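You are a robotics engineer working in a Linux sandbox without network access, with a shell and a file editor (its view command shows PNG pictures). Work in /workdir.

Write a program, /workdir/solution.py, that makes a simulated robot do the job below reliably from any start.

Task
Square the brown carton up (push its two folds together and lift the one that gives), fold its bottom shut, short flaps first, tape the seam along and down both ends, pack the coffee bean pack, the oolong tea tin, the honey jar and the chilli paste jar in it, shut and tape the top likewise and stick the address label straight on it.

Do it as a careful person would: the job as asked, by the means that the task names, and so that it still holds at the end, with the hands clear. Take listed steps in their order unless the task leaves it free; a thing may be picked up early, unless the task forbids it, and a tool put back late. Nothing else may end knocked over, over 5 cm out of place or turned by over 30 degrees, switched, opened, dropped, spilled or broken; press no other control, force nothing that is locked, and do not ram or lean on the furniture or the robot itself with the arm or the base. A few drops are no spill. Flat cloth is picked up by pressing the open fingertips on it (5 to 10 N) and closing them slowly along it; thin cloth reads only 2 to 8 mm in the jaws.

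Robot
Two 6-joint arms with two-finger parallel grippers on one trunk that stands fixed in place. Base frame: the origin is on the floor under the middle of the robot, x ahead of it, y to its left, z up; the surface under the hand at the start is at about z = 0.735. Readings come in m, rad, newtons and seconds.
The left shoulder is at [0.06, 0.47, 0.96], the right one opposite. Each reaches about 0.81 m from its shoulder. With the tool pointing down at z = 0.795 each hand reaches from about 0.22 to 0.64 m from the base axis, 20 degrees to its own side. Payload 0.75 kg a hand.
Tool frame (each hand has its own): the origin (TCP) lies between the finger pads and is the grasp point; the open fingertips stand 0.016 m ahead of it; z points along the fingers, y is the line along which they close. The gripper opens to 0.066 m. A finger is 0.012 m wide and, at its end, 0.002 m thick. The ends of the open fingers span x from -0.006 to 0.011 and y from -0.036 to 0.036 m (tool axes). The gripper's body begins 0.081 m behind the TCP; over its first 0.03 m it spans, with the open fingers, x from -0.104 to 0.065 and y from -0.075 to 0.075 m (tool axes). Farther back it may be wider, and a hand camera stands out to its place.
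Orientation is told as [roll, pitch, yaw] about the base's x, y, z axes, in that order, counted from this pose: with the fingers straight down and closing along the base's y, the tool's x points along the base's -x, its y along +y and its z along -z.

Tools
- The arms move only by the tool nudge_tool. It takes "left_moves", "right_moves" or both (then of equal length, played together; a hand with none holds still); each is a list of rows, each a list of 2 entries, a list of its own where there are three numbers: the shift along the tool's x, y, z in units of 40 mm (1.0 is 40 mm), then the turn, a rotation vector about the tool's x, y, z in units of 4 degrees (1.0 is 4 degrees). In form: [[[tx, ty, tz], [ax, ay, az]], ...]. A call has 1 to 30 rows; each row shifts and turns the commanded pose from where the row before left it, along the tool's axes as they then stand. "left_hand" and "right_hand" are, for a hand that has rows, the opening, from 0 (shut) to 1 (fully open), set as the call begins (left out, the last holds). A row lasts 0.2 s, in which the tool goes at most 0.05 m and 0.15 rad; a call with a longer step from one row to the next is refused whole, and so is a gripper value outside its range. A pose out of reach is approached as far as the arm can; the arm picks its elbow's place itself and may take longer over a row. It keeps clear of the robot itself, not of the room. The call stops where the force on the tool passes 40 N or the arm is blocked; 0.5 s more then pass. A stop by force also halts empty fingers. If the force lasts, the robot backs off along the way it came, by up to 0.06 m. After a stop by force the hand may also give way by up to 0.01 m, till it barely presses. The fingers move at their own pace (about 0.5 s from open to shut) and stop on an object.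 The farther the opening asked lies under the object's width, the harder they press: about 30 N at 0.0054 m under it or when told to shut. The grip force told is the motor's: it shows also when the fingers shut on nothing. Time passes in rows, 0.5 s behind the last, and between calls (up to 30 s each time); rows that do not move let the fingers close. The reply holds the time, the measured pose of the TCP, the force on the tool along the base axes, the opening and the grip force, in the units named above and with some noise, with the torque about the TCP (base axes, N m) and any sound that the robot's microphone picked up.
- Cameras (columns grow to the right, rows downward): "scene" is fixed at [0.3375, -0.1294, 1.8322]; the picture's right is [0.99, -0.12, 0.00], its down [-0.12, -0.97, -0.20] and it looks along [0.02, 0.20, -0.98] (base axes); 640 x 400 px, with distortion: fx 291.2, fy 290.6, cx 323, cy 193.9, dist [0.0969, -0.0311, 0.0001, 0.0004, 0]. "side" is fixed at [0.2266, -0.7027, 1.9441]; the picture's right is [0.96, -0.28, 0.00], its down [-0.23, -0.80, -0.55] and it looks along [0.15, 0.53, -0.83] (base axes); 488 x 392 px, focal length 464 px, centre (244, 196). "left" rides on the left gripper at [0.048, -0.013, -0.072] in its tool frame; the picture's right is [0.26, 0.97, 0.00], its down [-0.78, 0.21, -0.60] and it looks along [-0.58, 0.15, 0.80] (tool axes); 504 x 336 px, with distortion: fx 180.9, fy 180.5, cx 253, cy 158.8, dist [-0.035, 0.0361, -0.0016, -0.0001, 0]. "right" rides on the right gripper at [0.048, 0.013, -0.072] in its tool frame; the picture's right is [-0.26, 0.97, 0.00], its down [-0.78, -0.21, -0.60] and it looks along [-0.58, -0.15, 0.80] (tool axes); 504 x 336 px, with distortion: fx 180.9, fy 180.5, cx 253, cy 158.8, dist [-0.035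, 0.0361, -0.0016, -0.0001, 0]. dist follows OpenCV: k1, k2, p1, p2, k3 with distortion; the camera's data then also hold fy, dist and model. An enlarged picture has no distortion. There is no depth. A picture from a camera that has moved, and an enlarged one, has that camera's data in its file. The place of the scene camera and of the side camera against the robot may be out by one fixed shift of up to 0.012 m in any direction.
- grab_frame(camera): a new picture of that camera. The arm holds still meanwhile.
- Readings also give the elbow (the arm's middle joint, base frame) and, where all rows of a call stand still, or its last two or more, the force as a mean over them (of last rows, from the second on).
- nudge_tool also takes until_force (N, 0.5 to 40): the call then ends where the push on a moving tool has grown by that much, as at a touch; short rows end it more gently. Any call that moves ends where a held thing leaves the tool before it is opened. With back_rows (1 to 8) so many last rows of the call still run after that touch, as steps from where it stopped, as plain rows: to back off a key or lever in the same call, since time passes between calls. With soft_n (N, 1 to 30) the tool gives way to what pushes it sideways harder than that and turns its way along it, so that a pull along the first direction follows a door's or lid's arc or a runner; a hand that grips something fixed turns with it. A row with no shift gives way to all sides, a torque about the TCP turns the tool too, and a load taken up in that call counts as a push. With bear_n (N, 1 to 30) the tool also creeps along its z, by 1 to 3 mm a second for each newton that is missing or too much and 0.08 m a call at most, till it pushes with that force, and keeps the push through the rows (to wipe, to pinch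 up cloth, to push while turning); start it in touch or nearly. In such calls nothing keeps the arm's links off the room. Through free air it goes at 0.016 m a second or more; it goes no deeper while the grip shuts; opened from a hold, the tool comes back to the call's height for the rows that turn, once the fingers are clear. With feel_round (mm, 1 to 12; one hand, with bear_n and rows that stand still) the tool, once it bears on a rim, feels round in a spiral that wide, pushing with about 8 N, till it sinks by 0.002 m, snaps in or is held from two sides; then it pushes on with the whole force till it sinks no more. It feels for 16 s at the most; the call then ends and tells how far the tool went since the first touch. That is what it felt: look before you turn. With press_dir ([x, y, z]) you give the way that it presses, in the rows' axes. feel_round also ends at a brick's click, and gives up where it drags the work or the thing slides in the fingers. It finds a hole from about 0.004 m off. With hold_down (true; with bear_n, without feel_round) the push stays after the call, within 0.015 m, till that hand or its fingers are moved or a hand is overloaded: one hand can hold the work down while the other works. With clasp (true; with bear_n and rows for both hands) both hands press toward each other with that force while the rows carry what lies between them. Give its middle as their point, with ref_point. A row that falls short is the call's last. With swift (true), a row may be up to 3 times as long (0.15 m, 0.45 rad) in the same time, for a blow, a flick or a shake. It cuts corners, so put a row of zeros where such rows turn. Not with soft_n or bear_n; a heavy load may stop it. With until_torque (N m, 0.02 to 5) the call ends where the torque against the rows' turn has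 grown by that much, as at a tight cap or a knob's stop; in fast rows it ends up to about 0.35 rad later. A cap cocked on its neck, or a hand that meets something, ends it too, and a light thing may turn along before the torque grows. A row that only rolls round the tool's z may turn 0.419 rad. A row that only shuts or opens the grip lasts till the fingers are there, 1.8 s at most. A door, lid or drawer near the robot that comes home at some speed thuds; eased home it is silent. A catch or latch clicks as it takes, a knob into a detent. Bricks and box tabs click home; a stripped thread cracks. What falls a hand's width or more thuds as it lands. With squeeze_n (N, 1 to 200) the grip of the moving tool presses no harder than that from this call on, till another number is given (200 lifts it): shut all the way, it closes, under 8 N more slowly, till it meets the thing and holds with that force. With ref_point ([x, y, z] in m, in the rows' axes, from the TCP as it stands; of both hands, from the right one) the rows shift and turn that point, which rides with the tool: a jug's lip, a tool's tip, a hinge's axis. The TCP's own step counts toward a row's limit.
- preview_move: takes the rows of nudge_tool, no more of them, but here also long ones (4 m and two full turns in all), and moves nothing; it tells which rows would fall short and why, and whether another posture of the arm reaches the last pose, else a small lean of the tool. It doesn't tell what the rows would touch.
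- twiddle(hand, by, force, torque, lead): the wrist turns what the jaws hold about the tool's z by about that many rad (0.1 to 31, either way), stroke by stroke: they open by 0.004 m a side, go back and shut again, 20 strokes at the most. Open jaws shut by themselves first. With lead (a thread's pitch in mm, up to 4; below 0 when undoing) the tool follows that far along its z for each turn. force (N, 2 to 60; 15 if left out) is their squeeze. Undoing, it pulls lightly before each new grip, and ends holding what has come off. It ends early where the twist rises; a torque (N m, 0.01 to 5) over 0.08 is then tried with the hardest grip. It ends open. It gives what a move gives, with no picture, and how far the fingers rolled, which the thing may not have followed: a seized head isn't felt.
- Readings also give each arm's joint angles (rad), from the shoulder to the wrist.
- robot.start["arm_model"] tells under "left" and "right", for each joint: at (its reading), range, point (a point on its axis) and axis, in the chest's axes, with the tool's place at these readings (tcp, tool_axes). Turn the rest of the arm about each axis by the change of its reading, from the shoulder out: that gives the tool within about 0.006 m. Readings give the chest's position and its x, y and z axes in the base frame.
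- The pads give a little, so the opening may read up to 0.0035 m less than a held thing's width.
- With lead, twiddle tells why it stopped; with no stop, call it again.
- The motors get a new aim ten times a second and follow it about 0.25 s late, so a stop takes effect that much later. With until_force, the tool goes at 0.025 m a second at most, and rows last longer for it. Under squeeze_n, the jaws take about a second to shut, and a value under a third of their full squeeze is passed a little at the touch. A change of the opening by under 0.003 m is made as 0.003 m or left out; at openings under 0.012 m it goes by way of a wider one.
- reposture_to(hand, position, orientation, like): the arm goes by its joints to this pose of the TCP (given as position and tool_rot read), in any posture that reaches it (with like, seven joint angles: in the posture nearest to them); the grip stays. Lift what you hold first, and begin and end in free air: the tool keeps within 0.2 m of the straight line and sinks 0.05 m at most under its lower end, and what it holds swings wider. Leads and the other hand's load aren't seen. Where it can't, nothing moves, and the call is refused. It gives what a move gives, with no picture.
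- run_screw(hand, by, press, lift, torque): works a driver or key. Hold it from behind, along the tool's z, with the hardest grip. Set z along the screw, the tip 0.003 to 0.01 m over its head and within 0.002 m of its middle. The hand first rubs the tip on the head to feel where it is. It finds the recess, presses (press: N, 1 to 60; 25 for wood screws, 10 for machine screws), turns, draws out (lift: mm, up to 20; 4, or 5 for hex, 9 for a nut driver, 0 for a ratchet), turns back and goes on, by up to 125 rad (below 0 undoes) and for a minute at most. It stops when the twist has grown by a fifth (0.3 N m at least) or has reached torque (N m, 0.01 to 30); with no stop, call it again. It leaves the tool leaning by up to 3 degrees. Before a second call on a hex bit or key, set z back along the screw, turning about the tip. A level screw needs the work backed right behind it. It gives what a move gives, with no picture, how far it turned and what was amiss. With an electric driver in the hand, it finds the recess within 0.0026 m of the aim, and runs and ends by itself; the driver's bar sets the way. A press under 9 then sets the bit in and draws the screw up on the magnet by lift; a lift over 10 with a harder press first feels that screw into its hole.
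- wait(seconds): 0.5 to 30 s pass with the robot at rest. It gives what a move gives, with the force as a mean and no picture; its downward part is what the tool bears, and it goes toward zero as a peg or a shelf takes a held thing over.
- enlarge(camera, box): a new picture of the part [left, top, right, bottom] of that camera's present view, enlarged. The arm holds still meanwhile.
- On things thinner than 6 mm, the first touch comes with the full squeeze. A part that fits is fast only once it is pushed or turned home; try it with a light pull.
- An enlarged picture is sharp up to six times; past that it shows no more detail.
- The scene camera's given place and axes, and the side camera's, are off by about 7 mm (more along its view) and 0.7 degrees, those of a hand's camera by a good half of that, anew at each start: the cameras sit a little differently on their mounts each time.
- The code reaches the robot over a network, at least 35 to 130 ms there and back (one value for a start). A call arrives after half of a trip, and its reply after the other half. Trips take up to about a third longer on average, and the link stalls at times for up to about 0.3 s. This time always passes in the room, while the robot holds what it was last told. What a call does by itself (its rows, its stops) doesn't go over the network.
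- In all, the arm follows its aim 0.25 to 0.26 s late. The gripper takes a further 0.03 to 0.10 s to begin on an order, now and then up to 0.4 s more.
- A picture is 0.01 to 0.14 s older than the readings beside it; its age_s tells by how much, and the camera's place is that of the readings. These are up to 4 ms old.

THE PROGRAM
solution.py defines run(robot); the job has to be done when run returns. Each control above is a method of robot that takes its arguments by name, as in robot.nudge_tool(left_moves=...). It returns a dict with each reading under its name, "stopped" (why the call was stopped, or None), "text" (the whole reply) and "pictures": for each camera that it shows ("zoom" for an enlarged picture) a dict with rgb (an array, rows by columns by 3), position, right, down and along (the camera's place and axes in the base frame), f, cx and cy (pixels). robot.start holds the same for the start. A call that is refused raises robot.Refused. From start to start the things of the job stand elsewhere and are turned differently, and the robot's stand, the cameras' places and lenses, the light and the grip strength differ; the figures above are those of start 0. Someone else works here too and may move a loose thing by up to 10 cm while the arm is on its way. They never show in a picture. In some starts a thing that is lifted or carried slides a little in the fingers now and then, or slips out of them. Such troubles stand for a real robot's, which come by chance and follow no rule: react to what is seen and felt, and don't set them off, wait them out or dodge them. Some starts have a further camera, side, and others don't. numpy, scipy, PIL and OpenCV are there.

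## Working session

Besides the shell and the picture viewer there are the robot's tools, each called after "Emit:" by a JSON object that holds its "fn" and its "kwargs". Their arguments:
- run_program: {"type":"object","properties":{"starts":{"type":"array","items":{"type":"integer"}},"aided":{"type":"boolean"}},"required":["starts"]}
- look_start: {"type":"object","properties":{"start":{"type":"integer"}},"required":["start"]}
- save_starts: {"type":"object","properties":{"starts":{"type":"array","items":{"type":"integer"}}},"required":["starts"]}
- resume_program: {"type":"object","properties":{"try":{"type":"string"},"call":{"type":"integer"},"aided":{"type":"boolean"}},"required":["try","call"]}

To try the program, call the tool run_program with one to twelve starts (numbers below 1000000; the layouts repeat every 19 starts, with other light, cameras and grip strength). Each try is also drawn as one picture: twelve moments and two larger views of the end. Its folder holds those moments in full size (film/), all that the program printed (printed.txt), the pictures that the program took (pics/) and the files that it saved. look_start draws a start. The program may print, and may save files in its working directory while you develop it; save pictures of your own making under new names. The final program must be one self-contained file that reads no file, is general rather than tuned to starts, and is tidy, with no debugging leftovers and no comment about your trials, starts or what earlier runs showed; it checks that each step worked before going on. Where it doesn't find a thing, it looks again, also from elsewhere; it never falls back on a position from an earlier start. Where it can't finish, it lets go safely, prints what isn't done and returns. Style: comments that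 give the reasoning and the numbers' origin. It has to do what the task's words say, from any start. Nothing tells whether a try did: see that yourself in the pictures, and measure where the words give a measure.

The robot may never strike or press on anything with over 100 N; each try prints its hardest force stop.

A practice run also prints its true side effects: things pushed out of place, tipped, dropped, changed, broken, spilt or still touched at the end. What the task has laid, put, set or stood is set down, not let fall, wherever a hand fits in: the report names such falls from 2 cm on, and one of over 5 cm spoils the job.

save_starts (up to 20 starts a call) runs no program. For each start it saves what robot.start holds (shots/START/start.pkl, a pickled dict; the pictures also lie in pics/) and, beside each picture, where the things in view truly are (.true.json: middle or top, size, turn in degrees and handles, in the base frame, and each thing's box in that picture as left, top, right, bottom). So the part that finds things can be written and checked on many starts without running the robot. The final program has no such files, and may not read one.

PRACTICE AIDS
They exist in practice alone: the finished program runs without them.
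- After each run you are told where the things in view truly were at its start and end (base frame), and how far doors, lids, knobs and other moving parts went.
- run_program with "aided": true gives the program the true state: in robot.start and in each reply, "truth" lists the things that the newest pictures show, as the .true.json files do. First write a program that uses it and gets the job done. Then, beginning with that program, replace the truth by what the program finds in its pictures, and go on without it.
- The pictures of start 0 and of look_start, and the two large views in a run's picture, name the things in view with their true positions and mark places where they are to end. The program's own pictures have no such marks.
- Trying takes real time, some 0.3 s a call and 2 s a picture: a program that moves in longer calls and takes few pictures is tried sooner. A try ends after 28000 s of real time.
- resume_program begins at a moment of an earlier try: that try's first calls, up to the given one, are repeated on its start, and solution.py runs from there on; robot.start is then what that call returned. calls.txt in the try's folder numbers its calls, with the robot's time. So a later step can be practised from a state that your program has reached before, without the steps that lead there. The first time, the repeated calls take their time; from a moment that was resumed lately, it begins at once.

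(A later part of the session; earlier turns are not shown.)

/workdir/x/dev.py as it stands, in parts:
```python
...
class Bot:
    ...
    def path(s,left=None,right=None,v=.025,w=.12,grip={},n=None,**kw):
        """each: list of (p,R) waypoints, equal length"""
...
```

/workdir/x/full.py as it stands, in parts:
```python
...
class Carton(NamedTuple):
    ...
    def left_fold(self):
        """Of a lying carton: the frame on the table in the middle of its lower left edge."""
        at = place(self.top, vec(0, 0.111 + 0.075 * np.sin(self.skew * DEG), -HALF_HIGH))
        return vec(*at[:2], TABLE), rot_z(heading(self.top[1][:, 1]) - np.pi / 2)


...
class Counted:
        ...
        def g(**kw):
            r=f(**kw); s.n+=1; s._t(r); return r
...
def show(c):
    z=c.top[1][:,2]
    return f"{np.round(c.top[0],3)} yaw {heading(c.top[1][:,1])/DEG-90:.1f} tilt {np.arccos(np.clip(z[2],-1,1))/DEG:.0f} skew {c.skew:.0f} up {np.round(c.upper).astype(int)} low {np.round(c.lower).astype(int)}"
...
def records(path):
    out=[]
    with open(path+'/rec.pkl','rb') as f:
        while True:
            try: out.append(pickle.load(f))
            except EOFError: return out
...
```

```bash
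cd /workdir && cat x/k18.py; cat x/devtools.py
```

```text
import sys; sys.path.insert(0,'/workdir/x')
from full import *
for run in sys.argv[1:]:
  for r in records('runs/'+run):
    if r['kind']=='note' and r['name'] in('42','85','99','alone','137') and r['true']:
        c=r['true']; R=c.top[1]; yaw=heading(R[:,1])-np.pi/2
        tilt=np.arcsin(R[2,1])/DEG
        fold=place(c.top,vec(-WIDE*np.cos(c.skew*DEG)-CARD/2,.111+.075*np.sin(c.skew*DEG),-HALF_HIGH))
        F=invert((vec(*fold[:2],TABLE),rot_z(yaw))); f=lambda p:np.round(place(F,p)*1000).astype(int)
        L,Rt=r['tools']['left'],r['tools']['right']
        print(r['name'],'theta',round(90-c.skew),'left up',round(tilt,1),'foldz',f(fold)[2],'L',f(place(L,vec(0,.033,TIP))),f(place(L,vec(0,-.033,TIP))),'R out',f(place(Rt,vec(0,-.033,TIP))),'in',f(place(Rt,vec(0,.033,TIP))))
# appended after the sources in dev builds
import pickle,json,os,time,sys,glob,copy,traceback
np.set_printoptions(precision=4,suppress=True,linewidth=190)
_LOG=None
QUIET=[True]
DRY=bool(os.environ.get('DRY'))
def P(*a):
    global _LOG
    if _LOG is None: _LOG=open('log.txt','a')
    print(*a,file=_LOG,flush=True)
def log_move(rig,hands,tag=None):
    r=rig.reading
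    if not DRY and not r['stopped'] and 'out of reach' not in r['text']:
        with open('moves.pkl','ab') as f:
            for h in hands: a=rig.arms[h]; pickle.dump((h,a.command,rig.joints(h),a.goal,a.way,rig.force(h),vec(*r[h+'_ft_torque']),len(a.load)),f)
    extra=[l for l in r['text'].split('\n') if not l.startswith(('time','left_','right_','chest','left joints','right joints','stops so far')) and l]
    if tag: extra.append(tag)
    if QUIET[0] and not extra: return
    if extra and all(e.startswith('heard') for e in extra) and QUIET[0]: P(f'   #{rig.robot.n}',*extra); return
    for h in hands:
        (p,R),(gp,gR)=rig.pose(h),rig.goal(h)
        P(f"#{rig.robot.n} t={r['time']} {h[0]} {np.round(gp,3)} e{np.round((p-gp)*1000).astype(int)} r{np.round(rotvec(R@gR.T)/DEG,1)} F{rig.force(h)} w{r[h+'_width']} {r[h+'_finger_force']} q{np.round(rig.joints(h),2)}")
    if extra: P('   !!',[f.name for f in traceback.extract_stack()[:-1] if f.name in Job.__dict__ or f.name in('travel','swing','settle')][-3:],extra)
_M=[1]
def log_choice(what,best): _M[0]=best[0]; P('   CHOICE',what,round(best[0],2),best[1] and np.round(best[1][0],3) if isinstance(best[1] and best[1][0],float) else str(best[1] and best[1][0]).replace('np.float64',''))
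FRAME=[0,0,0]
def mine(t):
    t=dict(t); R=rot_z(FRAME[0]*DEG); f=lambda p:[round(float(v),4) for v in R@vec(*p)+vec(FRAME[1],FRAME[2],0)]
    for k in('centre','pivot','top'):
        if k in t: t[k]=f(t[k])
    if 'handles' in t: t['handles']=[f(p) for p in t['handles']]
    if 'yaw' in t: t['yaw']=round(t['yaw']+FRAME[0],1)
    return t
class Counted:
    def __init__(s,robot,n=0): s._r=robot; s.n=n; s.start=robot.start; s.Refused=robot.Refused; s.truth={}; s._t(robot.start)
    def _t(s,r):
        if r.get('truth'): s.truth={t['name'].replace('brown carton ',''):mine(t) for t in r['truth']}
    def __getattr__(s,k):
        f=getattr(s._r,k)
        def g(**kw):
            r=f(**kw); s.n+=1; s._t(r); return r
        return g
def truths(start):
    tr={}
    for f in glob.glob(f'/workdir/shots/{start%19}/pics/*.true.json')+glob.glob(f'/workdir/shots/{start%19+19}/pics/*.true.json'):
        d=json.load(open(f))
        for t in (d if isinstance(d,list) else d.get('things',d)): tr[t['name']]=t
    return {n:mine(t) for n,t in tr.items()}
def true_pose(T,name):
    "pose in my conventions of gun, label, flat carton, goods"
    t=T.get({'gun':'red tape gun','label':'address label','carton':'brown carton'}.get(name,name))
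    if not t: return None
    c=vec(*t['centre']); R=rot_z((t['yaw']+(90 if name in('label','carton') else 0))*DEG)
    if name=='gun': return c-R@vec(-.036,-.0095,0),R
    if name=='carton': return vec(*(c+R@vec(0,-.075,0))[:2],TABLE+FLAT[2]),R
    return (c,R) if name=='label' else (c-Z*GOODS[name][2]/2,R)
def true_carton(T,guess):
    "the true carton in the frame nearest to the guess, and which flaps were listed"
    th=next((T[n]['now'] if n!='back wall' else 180-T[n]['now'] for n in('left wall','right wall','back wall') if n in T),90-guess.skew)*DEG
    up=vec(np.cos(th),0,np.sin(th))*WIDE
    loc={'brown carton':-up,'back wall':up,'left wall':-X*LONG,'right wall':X*LONG}
    for e,s in(('bottom',-1),('top',1)):
        for n,p in(('front',Y*s*.051-up),('back',Y*s*.051+up),('left',vec(-LONG,s*.046,0)),('right',vec(LONG,s*.046,0))): loc[f'{n} {e} flap']=p
    names=[n for n in loc if n in T]
    A=np.array([loc[n] for n in names]);B=np.array([T[n]['pivot' if 'flap' in n else 'centre'] for n in names])
    if len(A)<3 or np.linalg.svd(A-A.mean(0))[1][1]<.02: return None,None
    R=Rotation.align_vectors(B-B.mean(0),A-A.mean(0))[0].as_matrix(); c=B.mean(0)-R@A.mean(0)
    axes=min((np.c_[np.cross(R[:,0]*a,R[:,1]*b),R[:,0]*a,R[:,1]*b] for a in(1,-1) for b in(1,-1)),key=lambda m:norm(rotvec(m.T@guess.top[1])))
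    d=axes.T@R@up; ang=[list(guess.upper),list(guess.lower)]; known=np.zeros((2,4),bool)
    for n in names:
        if 'flap' in n:
            p=axes.T@R@loc[n]; e=int(p[2]<0); i=(0 if p[0]>0 else 1) if n[0] in 'fb' else (2 if p[1]>0 else 3); ang[e][i]=round(T[n]['now'],1); known[e,i]=True
    return Carton((c+axes[:,2]*HALF_HIGH,axes),np.arctan2(-d[1]*np.sign(d[0]),abs(d[0]))/DEG,tuple(ang[0]),tuple(ang[1])),known
def show(c):
    z=c.top[1][:,2]
    return f"{np.round(c.top[0],3)} yaw {heading(c.top[1][:,1])/DEG-90:.1f} tilt {np.arccos(np.clip(z[2],-1,1))/DEG:.0f} skew {c.skew:.0f} up {np.round(c.upper).astype(int)} low {np.round(c.lower).astype(int)}"
def gunpose(rig,grasp,hand='right'):
    "grasp (tool in gun frame) refitted from the truth"
    g=rig.robot.truth.get('red tape gun')
    if not g: P('   (no gun truth)'); return grasp
    tool=rig.pose(hand)
    def mk(x): return grasp[0]+vec(x[0],0,x[1]),rot_y(x[2])@grasp[1]@rot(vec(x[3],0,x[4]))
    def res(x):
        G=compose(tool,invert(mk(x)))
        return np.r_[place(G,vec(-.036,-.0095,0))-g['centre'],place(G,vec(-.128,-.026,0))-g['handles'][0],x[:2]*.2,x[3:]*.01]
    f=least_squares(res,np.zeros(5)); out=mk(f.x); z=out[1][:,2]
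    P('   GUN phi',round(np.arctan2(z[0],-z[2])/DEG,1),'at',out[0],'wobble',np.round(f.x[3:]/DEG,1),'res',np.round(f.fun[:6]*1000),'w',rig.width(hand))
    return out
def pack_view(v):
    v=copy.copy(v); v.rgb=cv2.imencode('.jpg',v.rgb,[cv2.IMWRITE_JPEG_QUALITY,96,cv2.IMWRITE_JPEG_SAMPLING_FACTOR,cv2.IMWRITE_JPEG_SAMPLING_FACTOR_444])[1]; return v
def records(path):
    out=[]
    with open(path+'/rec.pkl','rb') as f:
        while True:
            try: out.append(pickle.load(f))
            except EOFError: return out
def unpack(r):
    v=copy.copy(r['view']); v.rgb=cv2.imdecode(v.rgb,1); return v
class Recording:
    "mix-in: notes, records and checkpoints"
    step=''
    def record(s,kind,name,view,**more):
        rig=s.rig; T=rig.robot.truth; true,known=true_carton(T,s.carton) if T else (None,None)
        r=dict(kind=kind,name=name,step=s.step,n=rig.robot.n,view=pack_view(view),T=T,guess=s.carton,true=true,known=known,at=dict(s.at),wood=s.wood,
               tools={h:rig.pose(h) for h in HANDS},q={h:rig.joints(h)+rig.arms[h].offset for h in HANDS},w={h:rig.width(h) for h in HANDS},load=len(rig.arms['right'].load),**more)
        with open('rec.pkl','ab') as f: pickle.dump(r,f)
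        return r
    def carton_view(s): return s.cameras.zoom(place(s.carton.top,-Z*.04),.24)
    def note(s,tag,skew=None):
        if DRY: return
        rig=s.rig; r=s.record('note',tag,s.carton_view()); t=f"   > #{rig.robot.n} {tag}: "+(show(r['true']) if r['true'] else '?')
        if tag.startswith('label') and 'address label' in r['T']: l=r['T']['address label']; t+=f" label {l['centre']} {l['yaw']} {l['tilt']} {l['foot_top_z']}"
        if s.step in [n.split()[0] for n in GOODS]: t+=str([(l['centre'],l['yaw'],l['tilt']) for n,l in r['T'].items() if n.startswith(s.step)])
        P(t,*[np.round(rig.miss(h)*1000).astype(int) for h in HANDS],[rig.width(h) for h in HANDS])
        if skew is not None and r['true'] and abs(r['true'].skew-skew)>15: raise Trouble('DEV: not opened')
    def stage(s,name):
        if DRY: return
        job=s.job; rb=s.rig.robot; s.rig.robot=None
        pickle.dump((job,rb.n,list(FRAME)),open(f'ck_{name}.pkl','wb')); s.rig.robot=rb; P('CK',name,rb.n,'t',s.rig.reading['time'])
class DevEyes(Recording,Eyes):
    "carton and held gun from the truth, the rest by sight"
    def carton_truth(s,r):
        true=r['true']
        if true is None:
            T=dict(r['T'])
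            for cam in('side','scene'): s.rig.robot.grab_frame(camera=cam); T.update(s.rig.robot.truth)
            true=true_carton(T,s.carton)[0]
        if true is None and s.carton.top[1][2,2]<.5:
            t=T['brown carton']; R=rot_z(wrap(t['yaw']*DEG+np.pi/2,np.pi)); true=s.carton._replace(**lying_at((vec(*t['centre'][:2],TABLE)+R@Y*.111,R),s.carton.skew))
        return true
    def level(s,c):
        yaw=heading(c.top[1][:,1])-np.pi/2
        return c._replace(top=(c.top[0],rot_z(yaw)@(np.eye(3) if c.top[1][2,2]>.7 else rot_y(-np.pi/2))))
    def look(s,name):
        if DRY: return s.carton.top if name=='carton' else s.at[name]
        if name=='carton' and s.step=='square':
            s.carton_view(); T=dict(s.rig.robot.truth)
            if not any(n in T for n in('left wall','right wall','back wall')): s.rig.robot.grab_frame(camera='scene'); T=s.rig.robot.truth
            th=next((T[n]['now'] if n!='back wall' else 180-T[n]['now'] for n in('left wall','right wall','back wall') if n in T),90-s.carton.skew)
            s.carton=s.carton._replace(skew=90-th if th>5 else 88)
        if name=='carton' and s.carton.skew<84:
            true=s.carton_truth(s.record('look',name,s.carton_view())); d=(true.top[0]-s.carton.top[0])*1000
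            P('   CARTON',show(true),'off',np.round(d).astype(int))
            z=true.top[1][:,2]@s.carton.top[1][:,2]
            if z<.95 or abs(true.skew-s.carton.skew)>25 and s.step!='square' or np.abs(np.subtract(true.upper,s.carton.upper)).max()>32: raise Trouble('DEV: carton is not as expected: '+show(s.carton))
            s.carton=s.level(true); return s.expect()
        near=s.at[name][0]; reach={"carton":0.3,"gun":0.24}.get(name,0.17); v=s.cameras.zoom(near,reach); r=s.record('look',name,v)
        score,pose=s.FINDERS[name]([v],s.wood,near,(reach,reach+.05)); t=true_pose(r['T'],name)
        err=t and np.round(np.r_[(pose[0]-t[0])[:2]*1000,wrap(heading(pose[1][:,0])-heading(t[1][:,0]),np.pi)/DEG],1)
        P('   LOOK',name,round(score,2),pose[0],'moved',np.round((pose[0]-near)*1000),'err',err)
        if t and norm(err[:2])>5: pose=t; P('   !! sight is off; truth taken')
        s.enter(name,pose); return s.carton.top if name=='carton' else pose
    def moved(s,name):
        if DRY: return False
        if name=='carton':
            r=s.record('moved',name,s.carton_view()); true=s.carton_truth(r); d=apart(true.top,s.carton.top)
        else:
            r=s.record('moved',name,s.cameras.zoom(s.at[name][0],.24 if name=='gun' else .17)); T=dict(r['T'])
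            T.update(s.record('hand',name,s.cameras.from_hand('left' if name in GOODS else 'right')[0])['T']); t=true_pose(T,name)
            d=(norm((t[0]-s.at[name][0])[:2]),0) if t else (0,0)
        if d[0]>.012 or d[1]>.12: P('   !! MOVED',name,np.round(d,3)); return True
    def gun_in_hand(s,grasp):
        if DRY: return GUN_GRASP[0],rot_y(-float(os.environ.get('PHI',27))*DEG)@GUN_GRASP[1]
        v=s.cameras.from_hand('right')[0]; out=gunpose(s.rig,grasp); s.record('gun','gun',v,grasp=out,before=grasp); return out
def fit_frame(eyes):
    eyes.rig.robot.grab_frame(camera='scene'); T=eyes.rig.robot.truth
    pairs=[(true_pose(T,n)[0][:2],p[0][:2]) for n,p in eyes.at.items() if true_pose(T,n)]; a,b=map(np.array,zip(*pairs))
    f=least_squares(lambda x:(a@rot_z(x[0]*DEG)[:2,:2].T+x[1:]-b).ravel()*1000,np.zeros(3),loss='soft_l1'); FRAME[:]=f.x; P('FRAME',f.x,'res',np.round(f.fun))
def new_job(robot,kind=DevEyes,cache=True):
    if DRY:
        rig=Rig(Counted(robot)); eyes=kind(rig); job=eyes.job=Job(rig,eyes)
        rig.room.things,eyes.at,eyes.corner,eyes.carton=pickle.load(open(f'/workdir/x/lay/{robot.number%19}.pkl','rb')); job.park(*HANDS); return job
    rig=Rig(Counted(robot)); eyes=kind(rig); job=eyes.job=Job(rig,eyes); c=eyes.cameras
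    f='/workdir/x/cache/%s.pkl'%'_'.join('%.4f'%v for v in c.given.pose[0])
    if cache and os.path.exists(f):
        c.scene_error,c.mount_error,arms=pickle.load(open(f,'rb'))
        for h in HANDS: rig.arms[h].offset,rig.arms[h].base=arms[h]
        rig.room.put("all", BASE, (vec(0.6, 0, 0.78), vec(0.6, 1, 0.05)), (vec(0.8, 0, 0.87), vec(0.17, 0.8, 0.17)),(vec(0.8, 0.8, 1), vec(0.31, 0.29, 1)))
        job.park(*HANDS); rig.room.remove('all'); eyes.take_stock()
    else:
        job.get_ready()
        out=(c.scene_error,c.mount_error,{h:(rig.arms[h].offset,rig.arms[h].base) for h in HANDS})
        try: pickle.dump(out,open(f,'wb'))
        except OSError: pickle.dump(out,open('cache_'+os.path.basename(f),'wb'))
    if robot.start.get('truth'): fit_frame(eyes)
    eyes.stage('ready'); return job
def resume(robot,run,name,kind=None):
    job,n,FRAME[:]=pickle.load(open(f'/workdir/runs/{run}/ck_{name}.pkl','rb'))
    job.rig.robot=Counted(robot,n); Fake.rig=job.rig
    if kind: job.eyes.__class__=kind
    return job
def go(job,first=None,last=None):
    steps=job.steps(); names=[n for n,_ in steps]
    for name,step in steps[names.index(first) if first else 0:names.index(last)+1 if last else None]:
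        job.eyes.step=name; P('STEP',name)
        try: step()
        except Exception as e:
            if not isinstance(e,Trouble): P(traceback.format_exc()); DRY and traceback.print_exc()
            P('TROUBLE',name,e); job.eyes.note('trouble')
            if DRY: print('TROUBLE',name,e)
            return False
        job.eyes.stage(name)
    job.eyes.note('end'); return True
class Fake:
    "kinematic stand-in for dry runs of experiments"
    Refused=type('Refused',(Exception,),{})
    def __init__(s,start):
        s.number=start; s.start=pickle.load(open(f'/workdir/shots/{start%19}/start.pkl','rb')); s.start.pop('truth',0)
        s.r=dict(s.start); s.r['text']=''; s.r['stopped']=None; s.rows=0
    def _go(s,**kw):
        for h in HANDS:
            s.r[h+'_joint angles']=np.insert(Fake.rig.arms[h].goal,2,0); s.r[h+'_position']=forward(h,Fake.rig.arms[h].goal)[0]
            if h+'_hand' in kw: s.r[h+'_width']=kw[h+'_hand']*MAX_OPENING
        s.rows+=max(len(kw.get('left_moves',[])),len(kw.get('right_moves',[])))+3
        return dict(s.r)
    nudge_tool=reposture_to=wait=_go
_init=Rig.__init__
def _init2(s,*a): _init(s,*a); Fake.rig=s
Rig.__init__=_init2
_track=Arm.track
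def _track2(s,poses,start):
    out=_track(s,poses,start)
    if out is None and sys._getframe(1).f_code.co_name=='move':
        for i,p in enumerate(poses):
            q=s.solve(p,start)
            if q is None or slack(q)<.04 or np.abs(q-start).max()>.7: P('TRACK FAIL',s.hand,i,len(poses),p[0],'z',p[1][:,2],'q',q,'from',start); break
            start=q
    return out
Arm.track=_track2
_choose=Rig.choose
def explain(s,options,routes_of,what,skip,opening):
    best=None; reach={}
    for o in options:
        routes=routes_of(o); sk=tuple(skip)+tuple(routes); ms={h:s.merit(h,r,sk,opening) for h,r in routes.items()}; m=min(v[0] for v in ms.values())
        m-=.01*sum(not postures(h,p) for h,r in routes.items() for p in r)
        if best is None or m>best[0]: best=m,o,routes,ms,sk
    m,o,routes,ms,sk=best; out=f'WHY {what} {m:.2f} {o}'.replace('np.float64','')
    for hand,(mm,tr) in ms.items():
        if tr is None: out+=f' | {hand} no track '+str([round(max(map(slack,postures(hand,p)),default=-9),2) for p in routes[hand]])
        elif mm<1:
            B=np.array([s.arms[hand].balls(q,s.width(hand) if opening is None else opening) for q in tr]); g={n:s.room.gaps(B,[k for k in s.room.things if k!=n]) for n in s.room.things if n not in sk}
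            k=int(np.argmin([slack(q) for q in tr]))
            out+=f' | {hand} slack {slack(tr[k]):.2f} @{k}/{len(tr)} '+(str(np.round(tr[k],1)) if slack(tr[k])<.2 else '')+' '.join(f'{n[:6]} {v.min()*1000:.0f}@{v.min(1).argmin()} b{v.min(0).argmin()}' for n,v in g.items() if v.min()<.012)
    P(out)
    if DRY: print(out)
def _choose2(s,options,routes_of,what,skip=(),opening=None,least=-0.4):
    try: out=_choose(s,options,routes_of,what,skip,opening,least)
    except Trouble:
        explain(s,options,routes_of,what,skip,opening)
        raise
    if os.environ.get('WHY') and os.environ['WHY'] in what and _M[0]<.6: explain(s,[out[0]],routes_of,what,skip,opening)
    return out
Rig.choose=_choose2
```

View /workdir/runs/099_start6/film.png

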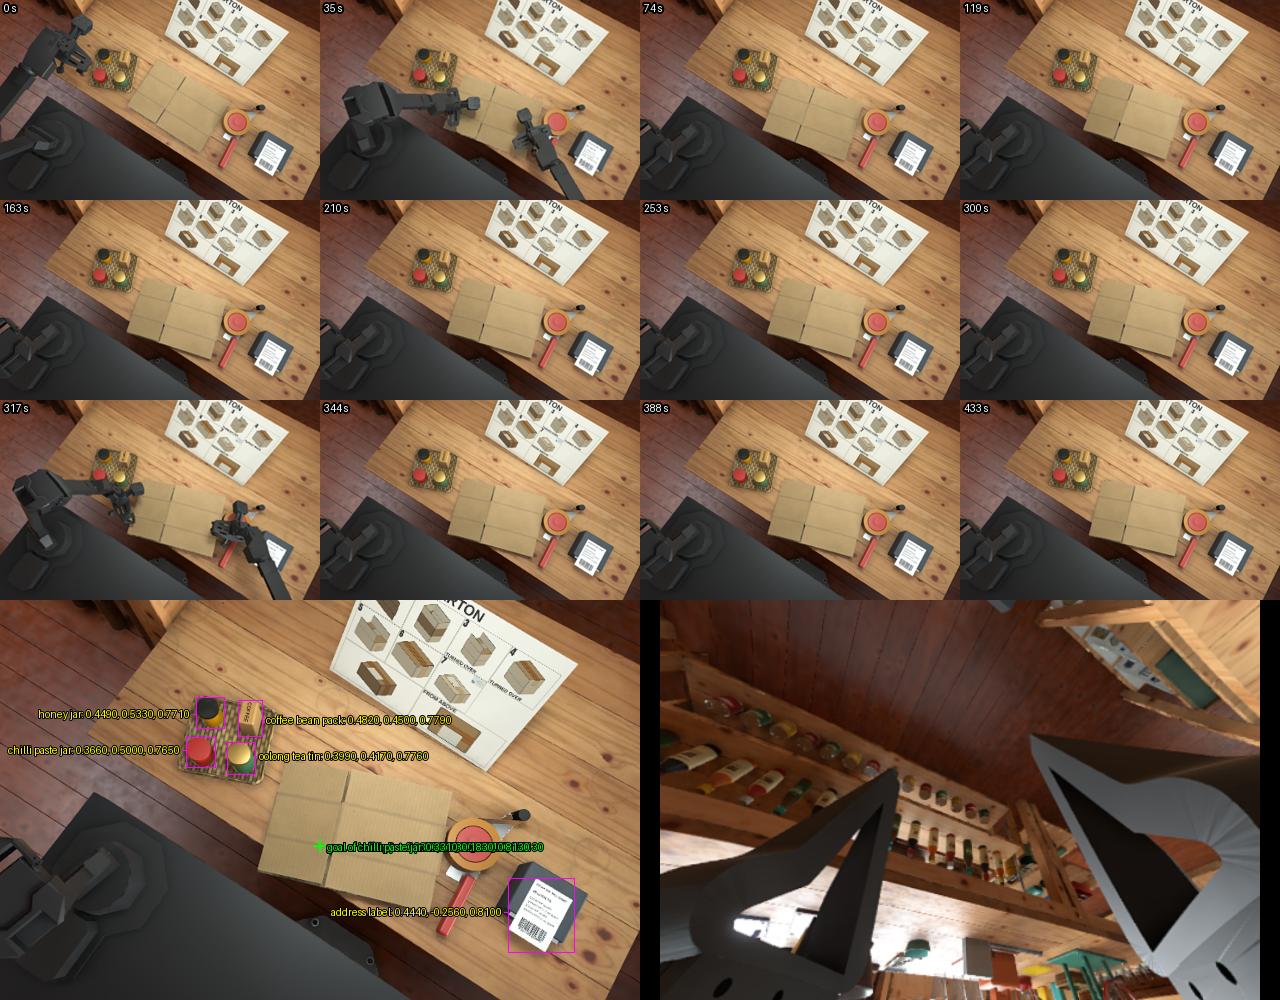

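```bash
cd /workdir && python3 x/k18.py 099_start6 | head -8; grep -n "FIT\|SLIDE" runs/099_start6/log.txt; cat > x/k23.py <<'E'
import sys; sys.path.insert(0,'/workdir/x')
from full import *
run=sys.argv[1]
for r in records('runs/'+run):
    if r['kind']=='moved' and r['true'] and r['step']=='square':
        c=r['true']; g=r['guess']; print(r['n'],'true',show(c)[:60],'| guess',show(g)[:60], 'fold',np.round((c.left_fold()[0]-g.left_fold()[0])*1000,1))
E
python3 x/k23.py 099_start6; cat src/c4_carton.py src/c5_eyes.py
```

```text
85 theta 14 left up 0.3 foldz 3 L [-48 -79  32] [-114  -78   32] R out [ -61 -329  132] in [ -64 -267  154]
99 theta 14 left up 0.3 foldz 3 L [-47 -73  35] [-113  -73   34] R out [ -62 -298  118] in [ -65 -236  140]
42 theta 14 left up 0.3 foldz 3 L [-48 -73  35] [-114  -72   34] R out [ -60 -301  112] in [ -64 -239  134]
alone theta 14 left up 0.1 foldz 2 L [-125  462  362] [-91 405 365] R out [ -62 -303  110] in [ -64 -240  131]
85 theta 16 left up 0.2 foldz 2 L [-48 -81  34] [-114  -80   34] R out [ -58 -329  133] in [ -62 -267  155]
99 theta 16 left up 0.2 foldz 2 L [-48 -76  37] [-114  -76   36] R out [ -62 -298  115] in [ -66 -235  137]
42 theta 16 left up 0.2 foldz 3 L [-48 -76  37] [-114  -76   36] R out [ -61 -301  110] in [ -65 -239  132]
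alone theta 16 left up 0.1 foldz 2 L [-117  460  366] [-83 403 367] R out [ -62 -303  107] in [ -65 -241  129]
15:   FIT [-0.008]
16:   SLIDE [-60. -10.   0.] 12 [0.012]
22:   FIT [0.0005]
23:   SLIDE [-15.   0.   0.] 3 [0.012]
29:   FIT [0.012]
26 true [0.399 0.149 0.741] yaw -0.9 tilt 90 skew 88 up [0 0 0 0] lo | guess [0.399 0.148 0.739] yaw -0.3 tilt 90 skew 88 up [0 0 0 0] lo fold [ 1.  -0.2  0. ]
42 true [0.349 0.13  0.741] yaw 9.7 tilt 90 skew 88 up [0 0 0 0] low | guess [0.35  0.129 0.739] yaw 10.0 tilt 90 skew 88 up [0 0 0 0] lo fold [0.4 0.1 0. ]
58 true [0.34  0.128 0.741] yaw 12.0 tilt 91 skew 88 up [0 0 0 0] lo | guess [0.341 0.127 0.739] yaw 12.0 tilt 90 skew 88 up [0 0 0 0] lo fold [-1.   0.4  0. ]
89 true [0.343 0.129 0.763] yaw 12.3 tilt 90 skew 72 up [0 0 0 0] lo | guess [0.343 0.129 0.76 ] yaw 12.3 tilt 90 skew 72 up [0 0 0 0] lo fold [ 0.1 -0.2  0. ]
120 true [0.348 0.114 0.757] yaw 14.0 tilt 90 skew 76 up [0 0 0 0] lo | guess [0.347 0.119 0.769] yaw 14.3 tilt 90 skew 65 up [0 0 0 0] lo fold [0.9 0.3 0. ]
125 true [0.348 0.114 0.757] yaw 14.1 tilt 90 skew 76 up [0 0 0 0] lo | guess [0.348 0.114 0.757] yaw 14.0 tilt 90 skew 76 up [0 0 0 0] lo fold [-0.7  0.2  0. ]
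156 true [0.349 0.115 0.759] yaw 14.9 tilt 90 skew 74 up [0 0 0 0] lo | guess [0.348 0.119 0.769] yaw 15.3 tilt 90 skew 65 up [0 0 0 0] lo fold [1.1 0.5 0. ]
188 true [0.349 0.113 0.758] yaw 15.4 tilt 91 skew 75 up [0 0 0 0] lo | guess [0.348 0.118 0.769] yaw 15.3 tilt 90 skew 65 up [0 0 0 0] lo fold [-0.5 -0.6  0. ]
193 true [0.349 0.113 0.758] yaw 15.6 tilt 90 skew 75 up [0 0 0 0] lo | guess [0.349 0.113 0.758] yaw 15.4 tilt 90 skew 75 up [0 0 0 0] lo fold [-0.6  0.2  0. ]
225 true [0.35  0.113 0.759] yaw 16.3 tilt 90 skew 75 up [0 0 0 0] lo | guess [0.349 0.117 0.769] yaw 16.3 tilt 90 skew 65 up [0 0 0 0] lo fold [ 0.4 -0.1  0. ]
258 true [0.351 0.112 0.758] yaw 16.5 tilt 90 skew 75 up [0 0 0 0] lo | guess [0.349 0.116 0.769] yaw 16.3 tilt 90 skew 65 up [0 0 0 0] lo fold [ 0.1 -0.3  0. ]
291 true [0.35  0.112 0.758] yaw 16.6 tilt 91 skew 75 up [0 0 0 0] lo | guess [0.349 0.116 0.769] yaw 16.3 tilt 90 skew 65 up [0 0 0 0] lo fold [-0.3 -0.5  0. ]
296 true [0.35  0.112 0.758] yaw 16.7 tilt 90 skew 75 up [0 0 0 0] lo | guess [0.35  0.112 0.758] yaw 16.6 tilt 90 skew 75 up [0 0 0 0] lo fold [-0.4  0.2  0. ]


# -------------------------------------------------------------------- carton
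# The carton's frame lies in the middle of the hinges of the long flaps that are worked on: z out of that end, y along
# the seam, to the left. A flap is named by the axis that points out of its wall; its angle (degrees) counts inward.

OUTS = (X, -X, Y, -Y)


def hinge(out):
    return out * vec(WIDE, LONG, 0) - Z * 0.005 * abs(out[1])      # the short flaps' hinges lie 5 mm lower


def on_flap(out, angle, r, off=0.005):
    """The point r from a flap's hinge and `off` out of its middle plane."""
    c, s = np.cos(angle * DEG), np.sin(angle * DEG)
    return hinge(out) + (Z * c - out * s) * r + (Z * s + out * c) * off


def with_flap(out, angle, pose):
    """A pose that has turned with a flap by the angle."""
    turn = rot(np.cross(out, Z) * angle * DEG)
    return hinge(out) + turn @ (pose[0] - hinge(out)), turn @ pose[1]


class Carton(NamedTuple):
    top: tuple                  # the pose of its frame
    skew: float = 0             # by how many degrees the short walls lean, their +x ends to the right
    upper: tuple = (0,) * 4     # the flaps' angles at that end, in the order of OUTS
    lower: tuple = (0,) * 4     # and at the other end

    def panels(self):
        """The four walls, the upper flaps and the lower ones: (pose in the carton's frame, half sizes) of each."""
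        walls, upper, lower = [], [], []
        lean, mirror = rot_z(-self.skew * DEG), np.diag([1, 1, -1])
        for out, up, low in zip(OUTS, self.upper, self.lower):
            foot, axes = (lean @ out * WIDE, np.eye(3)) if out[0] else (out * LONG, lean)
            half = np.abs(out) * CARD / 2 + (Y * LONG if out[0] else X * WIDE)
            high = HALF_HIGH + hinge(out)[2]
            walls.append(((foot - Z * HALF_HIGH, axes), half + Z * high))
            for flaps, angle, end in ((upper, up, np.eye(3)), (lower, low, mirror)):
                turned = end @ axes @ rot(np.cross(out, Z) * angle * DEG) @ end
                centre = foot - Z * HALF_HIGH + end @ Z * high + turned @ end @ Z * FLAP / 2
                flaps.append(((centre, turned), half - 0.002 * (half > CARD) + Z * FLAP / 2))
        return walls + upper + lower

    def boxes(self):
        return [(compose(self.top, pose), half, 0) for pose, half in self.panels()]

    def lies(self):
        return self.top[1][2, 2] < 0.5

    def lid(self):
        """The level frame in the middle of its upper side, and that side's half sizes."""
        if self.lies():
            return compose(self.left_fold(), (vec(0, -0.111 - 0.15 * np.sin(self.skew * DEG), 2 * WIDE), np.eye(3))), vec(HALF_HIGH + FLAP, LONG, 0)
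        return self.top, vec(WIDE + CARD / 2, LONG + CARD / 2, 0)

    def left_fold(self):
        """Of a lying carton: the frame on the table in the middle of its lower left edge."""
        at = place(self.top, vec(0, 0.111 + 0.075 * np.sin(self.skew * DEG), -HALF_HIGH))
        return vec(*at[:2], TABLE), rot_z(heading(self.top[1][:, 1]) - np.pi / 2)


def lying_at(fold, skew):
    """The frame and skew of a carton that lies with its lower left edge there."""
    at = vec(-HALF_HIGH, -0.111 - 0.075 * np.sin(skew * DEG), CARD / 2 + WIDE * np.cos(skew * DEG))
    return {"top": compose(fold, (at, rot_y(-np.pi / 2))), "skew": skew}


class Eyes:
    """Finds the things, keeps their last poses and enters them into the room."""

    FINDERS = {"carton": find_flat, "gun": find_gun, "label": find_label,
               **{name: partial(find_good, name=name) for name in GOODS}}
    BOXES = {"carton": [(0 * Z, FLAT)],
             "gun": [(0 * Z, vec(0.054, 0.054, GUN_HALF), 0.054), (vec(-0.125, -0.026, 0), vec(0.065, 0.01, 0.02)),
                     (vec(0.085, -0.045, 0), vec(0.033, 0.028, GUN_HALF), 0.02), (vec(-0.05, -0.005, -0.026), vec(0.022, 0.027, 0.003))],
             "label": [(vec(0.026, 0, -0.0375), vec(0.059, 0.06, 0.0375)), (0 * Z, LABEL)],
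             **{name: [(Z * size[2] / 2, vec(*size[:3]) / 2, size[0] / 2 * (size[0] == size[1]))] for name, size in GOODS.items()}}

    def __init__(self, rig):
        self.rig, self.room, self.cameras = rig, rig.room, Cameras(rig)
        self.at, self.wood, self.corner, self.carton = {}, None, None, None

    def expect(self, **changes):
        """Notes what a step should have made of the carton."""
        self.carton = self.carton._replace(**changes)
        self.room.things["carton"] = self.carton.boxes()
        return self.carton.top

    def enter(self, name, pose):
        self.at[name] = pose
        self.room.put(name, pose, *self.BOXES[name])
        if name == "carton":
            self.carton = Carton(**lying_at(compose(pose, (Y * FLAT[1] - Z * FLAT[2], np.eye(3))), 88))
        return pose

    def take_stock(self):
        """Finds all things. Returns the plan of the table and, for its pixels, the heights of the level faces."""
        views = self.cameras.survey()
        table = Plan(views, vec(0.52, 0.12, TABLE), (0.36, 0.8))
        self.wood = wood_tints(Plan(views, vec(0.48, 0.1, TABLE), (0.17, 0.5)))
        self.corner = find_corner(table, self.wood)
        # The end of a wooden wall abuts on the table's left side, from 0.29 m behind that corner.
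        self.room.put("wall", (self.corner, np.eye(3)), (vec(0.48, 0.25, 0.5), vec(0.2, 0.255, 1)))
        for name, finder in self.FINDERS.items():
            # Gun and label are sought where the right hand reaches, the goods where the left does; all before the leaflet.
            y = {"carton": 0.1, "gun": -0.25, "label": -0.25}.get(name, 0.45)
            score, pose = finder(views, self.wood, vec(self.corner[0] + 0.18, y), (0.21, 0.45 if name == "carton" else 0.32))
            P('   STOCK', name, round(score, 2), pose[0], round(heading(pose[1][:, 0]) / DEG, 1))  # DEV
            if score < 0.35:
                raise Trouble(f"the {name} is not in sight")
            self.enter(name, pose)
        tray = find_tray(views, self.wood, np.mean([self.at[name][0] for name in GOODS], axis=0), self.room.corners(*GOODS))
        self.room.put("tray", tray, (0 * Z, TRAY, 0.015))
        foot = find_leaflet(table, self.wood)
        if foot:
            self.room.put("leaflet", (foot[0], foot[1] @ rot_y(27 * DEG)), (vec(0.02, 0, 0.15), vec(0.02, 0.22, 0.15)))

        def hidden(*names):
            return grown(table.cover(self.room.corners(*names)), 4)

        seen, flat = Colours(table.rgb, self.wood), self.at["carton"]
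        wood = grown(grown((np.abs(seen.yellow) < 0.15) & (np.abs(seen.warm) < 0.2) & (seen.light > -0.7) & table.shown, 10), -10)
        heights = np.where(wood & ~hidden("tray", "leaflet", *self.FINDERS) & (table.grid[..., 0] > self.corner[0] + 0.005), TABLE, np.nan)
        # The flat carton's upper side rises from 7 mm at its left fold to 12 mm over the 0.15 m of its narrow wall.
        rise = np.clip((FLAT[1] - (table.grid - flat[0]) @ flat[1][:, 1]) / 0.15, 0, 1)
        for face, covered, z in ((self.room.corners("carton"), hidden("gun", *GOODS), TABLE + 0.007 + 0.0052 * rise),
                                 ([placed(tray, block(0, vec(0.078, 0.078, 0)))], hidden(*GOODS), TRAY_FLOOR),
                                 ([placed(self.at["label"], block(0, LABEL))], hidden(), LABEL_HEIGHT)):
            heights = np.where(grown(table.cover(face), -3) & ~covered, z, heights)
        return table, heights

    def find(self, name):
        """Finds a thing anew, as far round its last place as someone may have moved it."""
        near = self.at[name][0]
        reach = {"carton": 0.3, "gun": 0.24}.get(name, 0.17)
        score, pose = self.FINDERS[name]([self.cameras.zoom(near, reach)], self.wood, near, (reach, reach + 0.05))
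        P('   LOOK', name, round(score, 2), pose[0], round(heading(pose[1][:, 0]) / DEG, 1), 'moved', np.round((pose[0] - near) * 1000))  # DEV
        return score, pose
```

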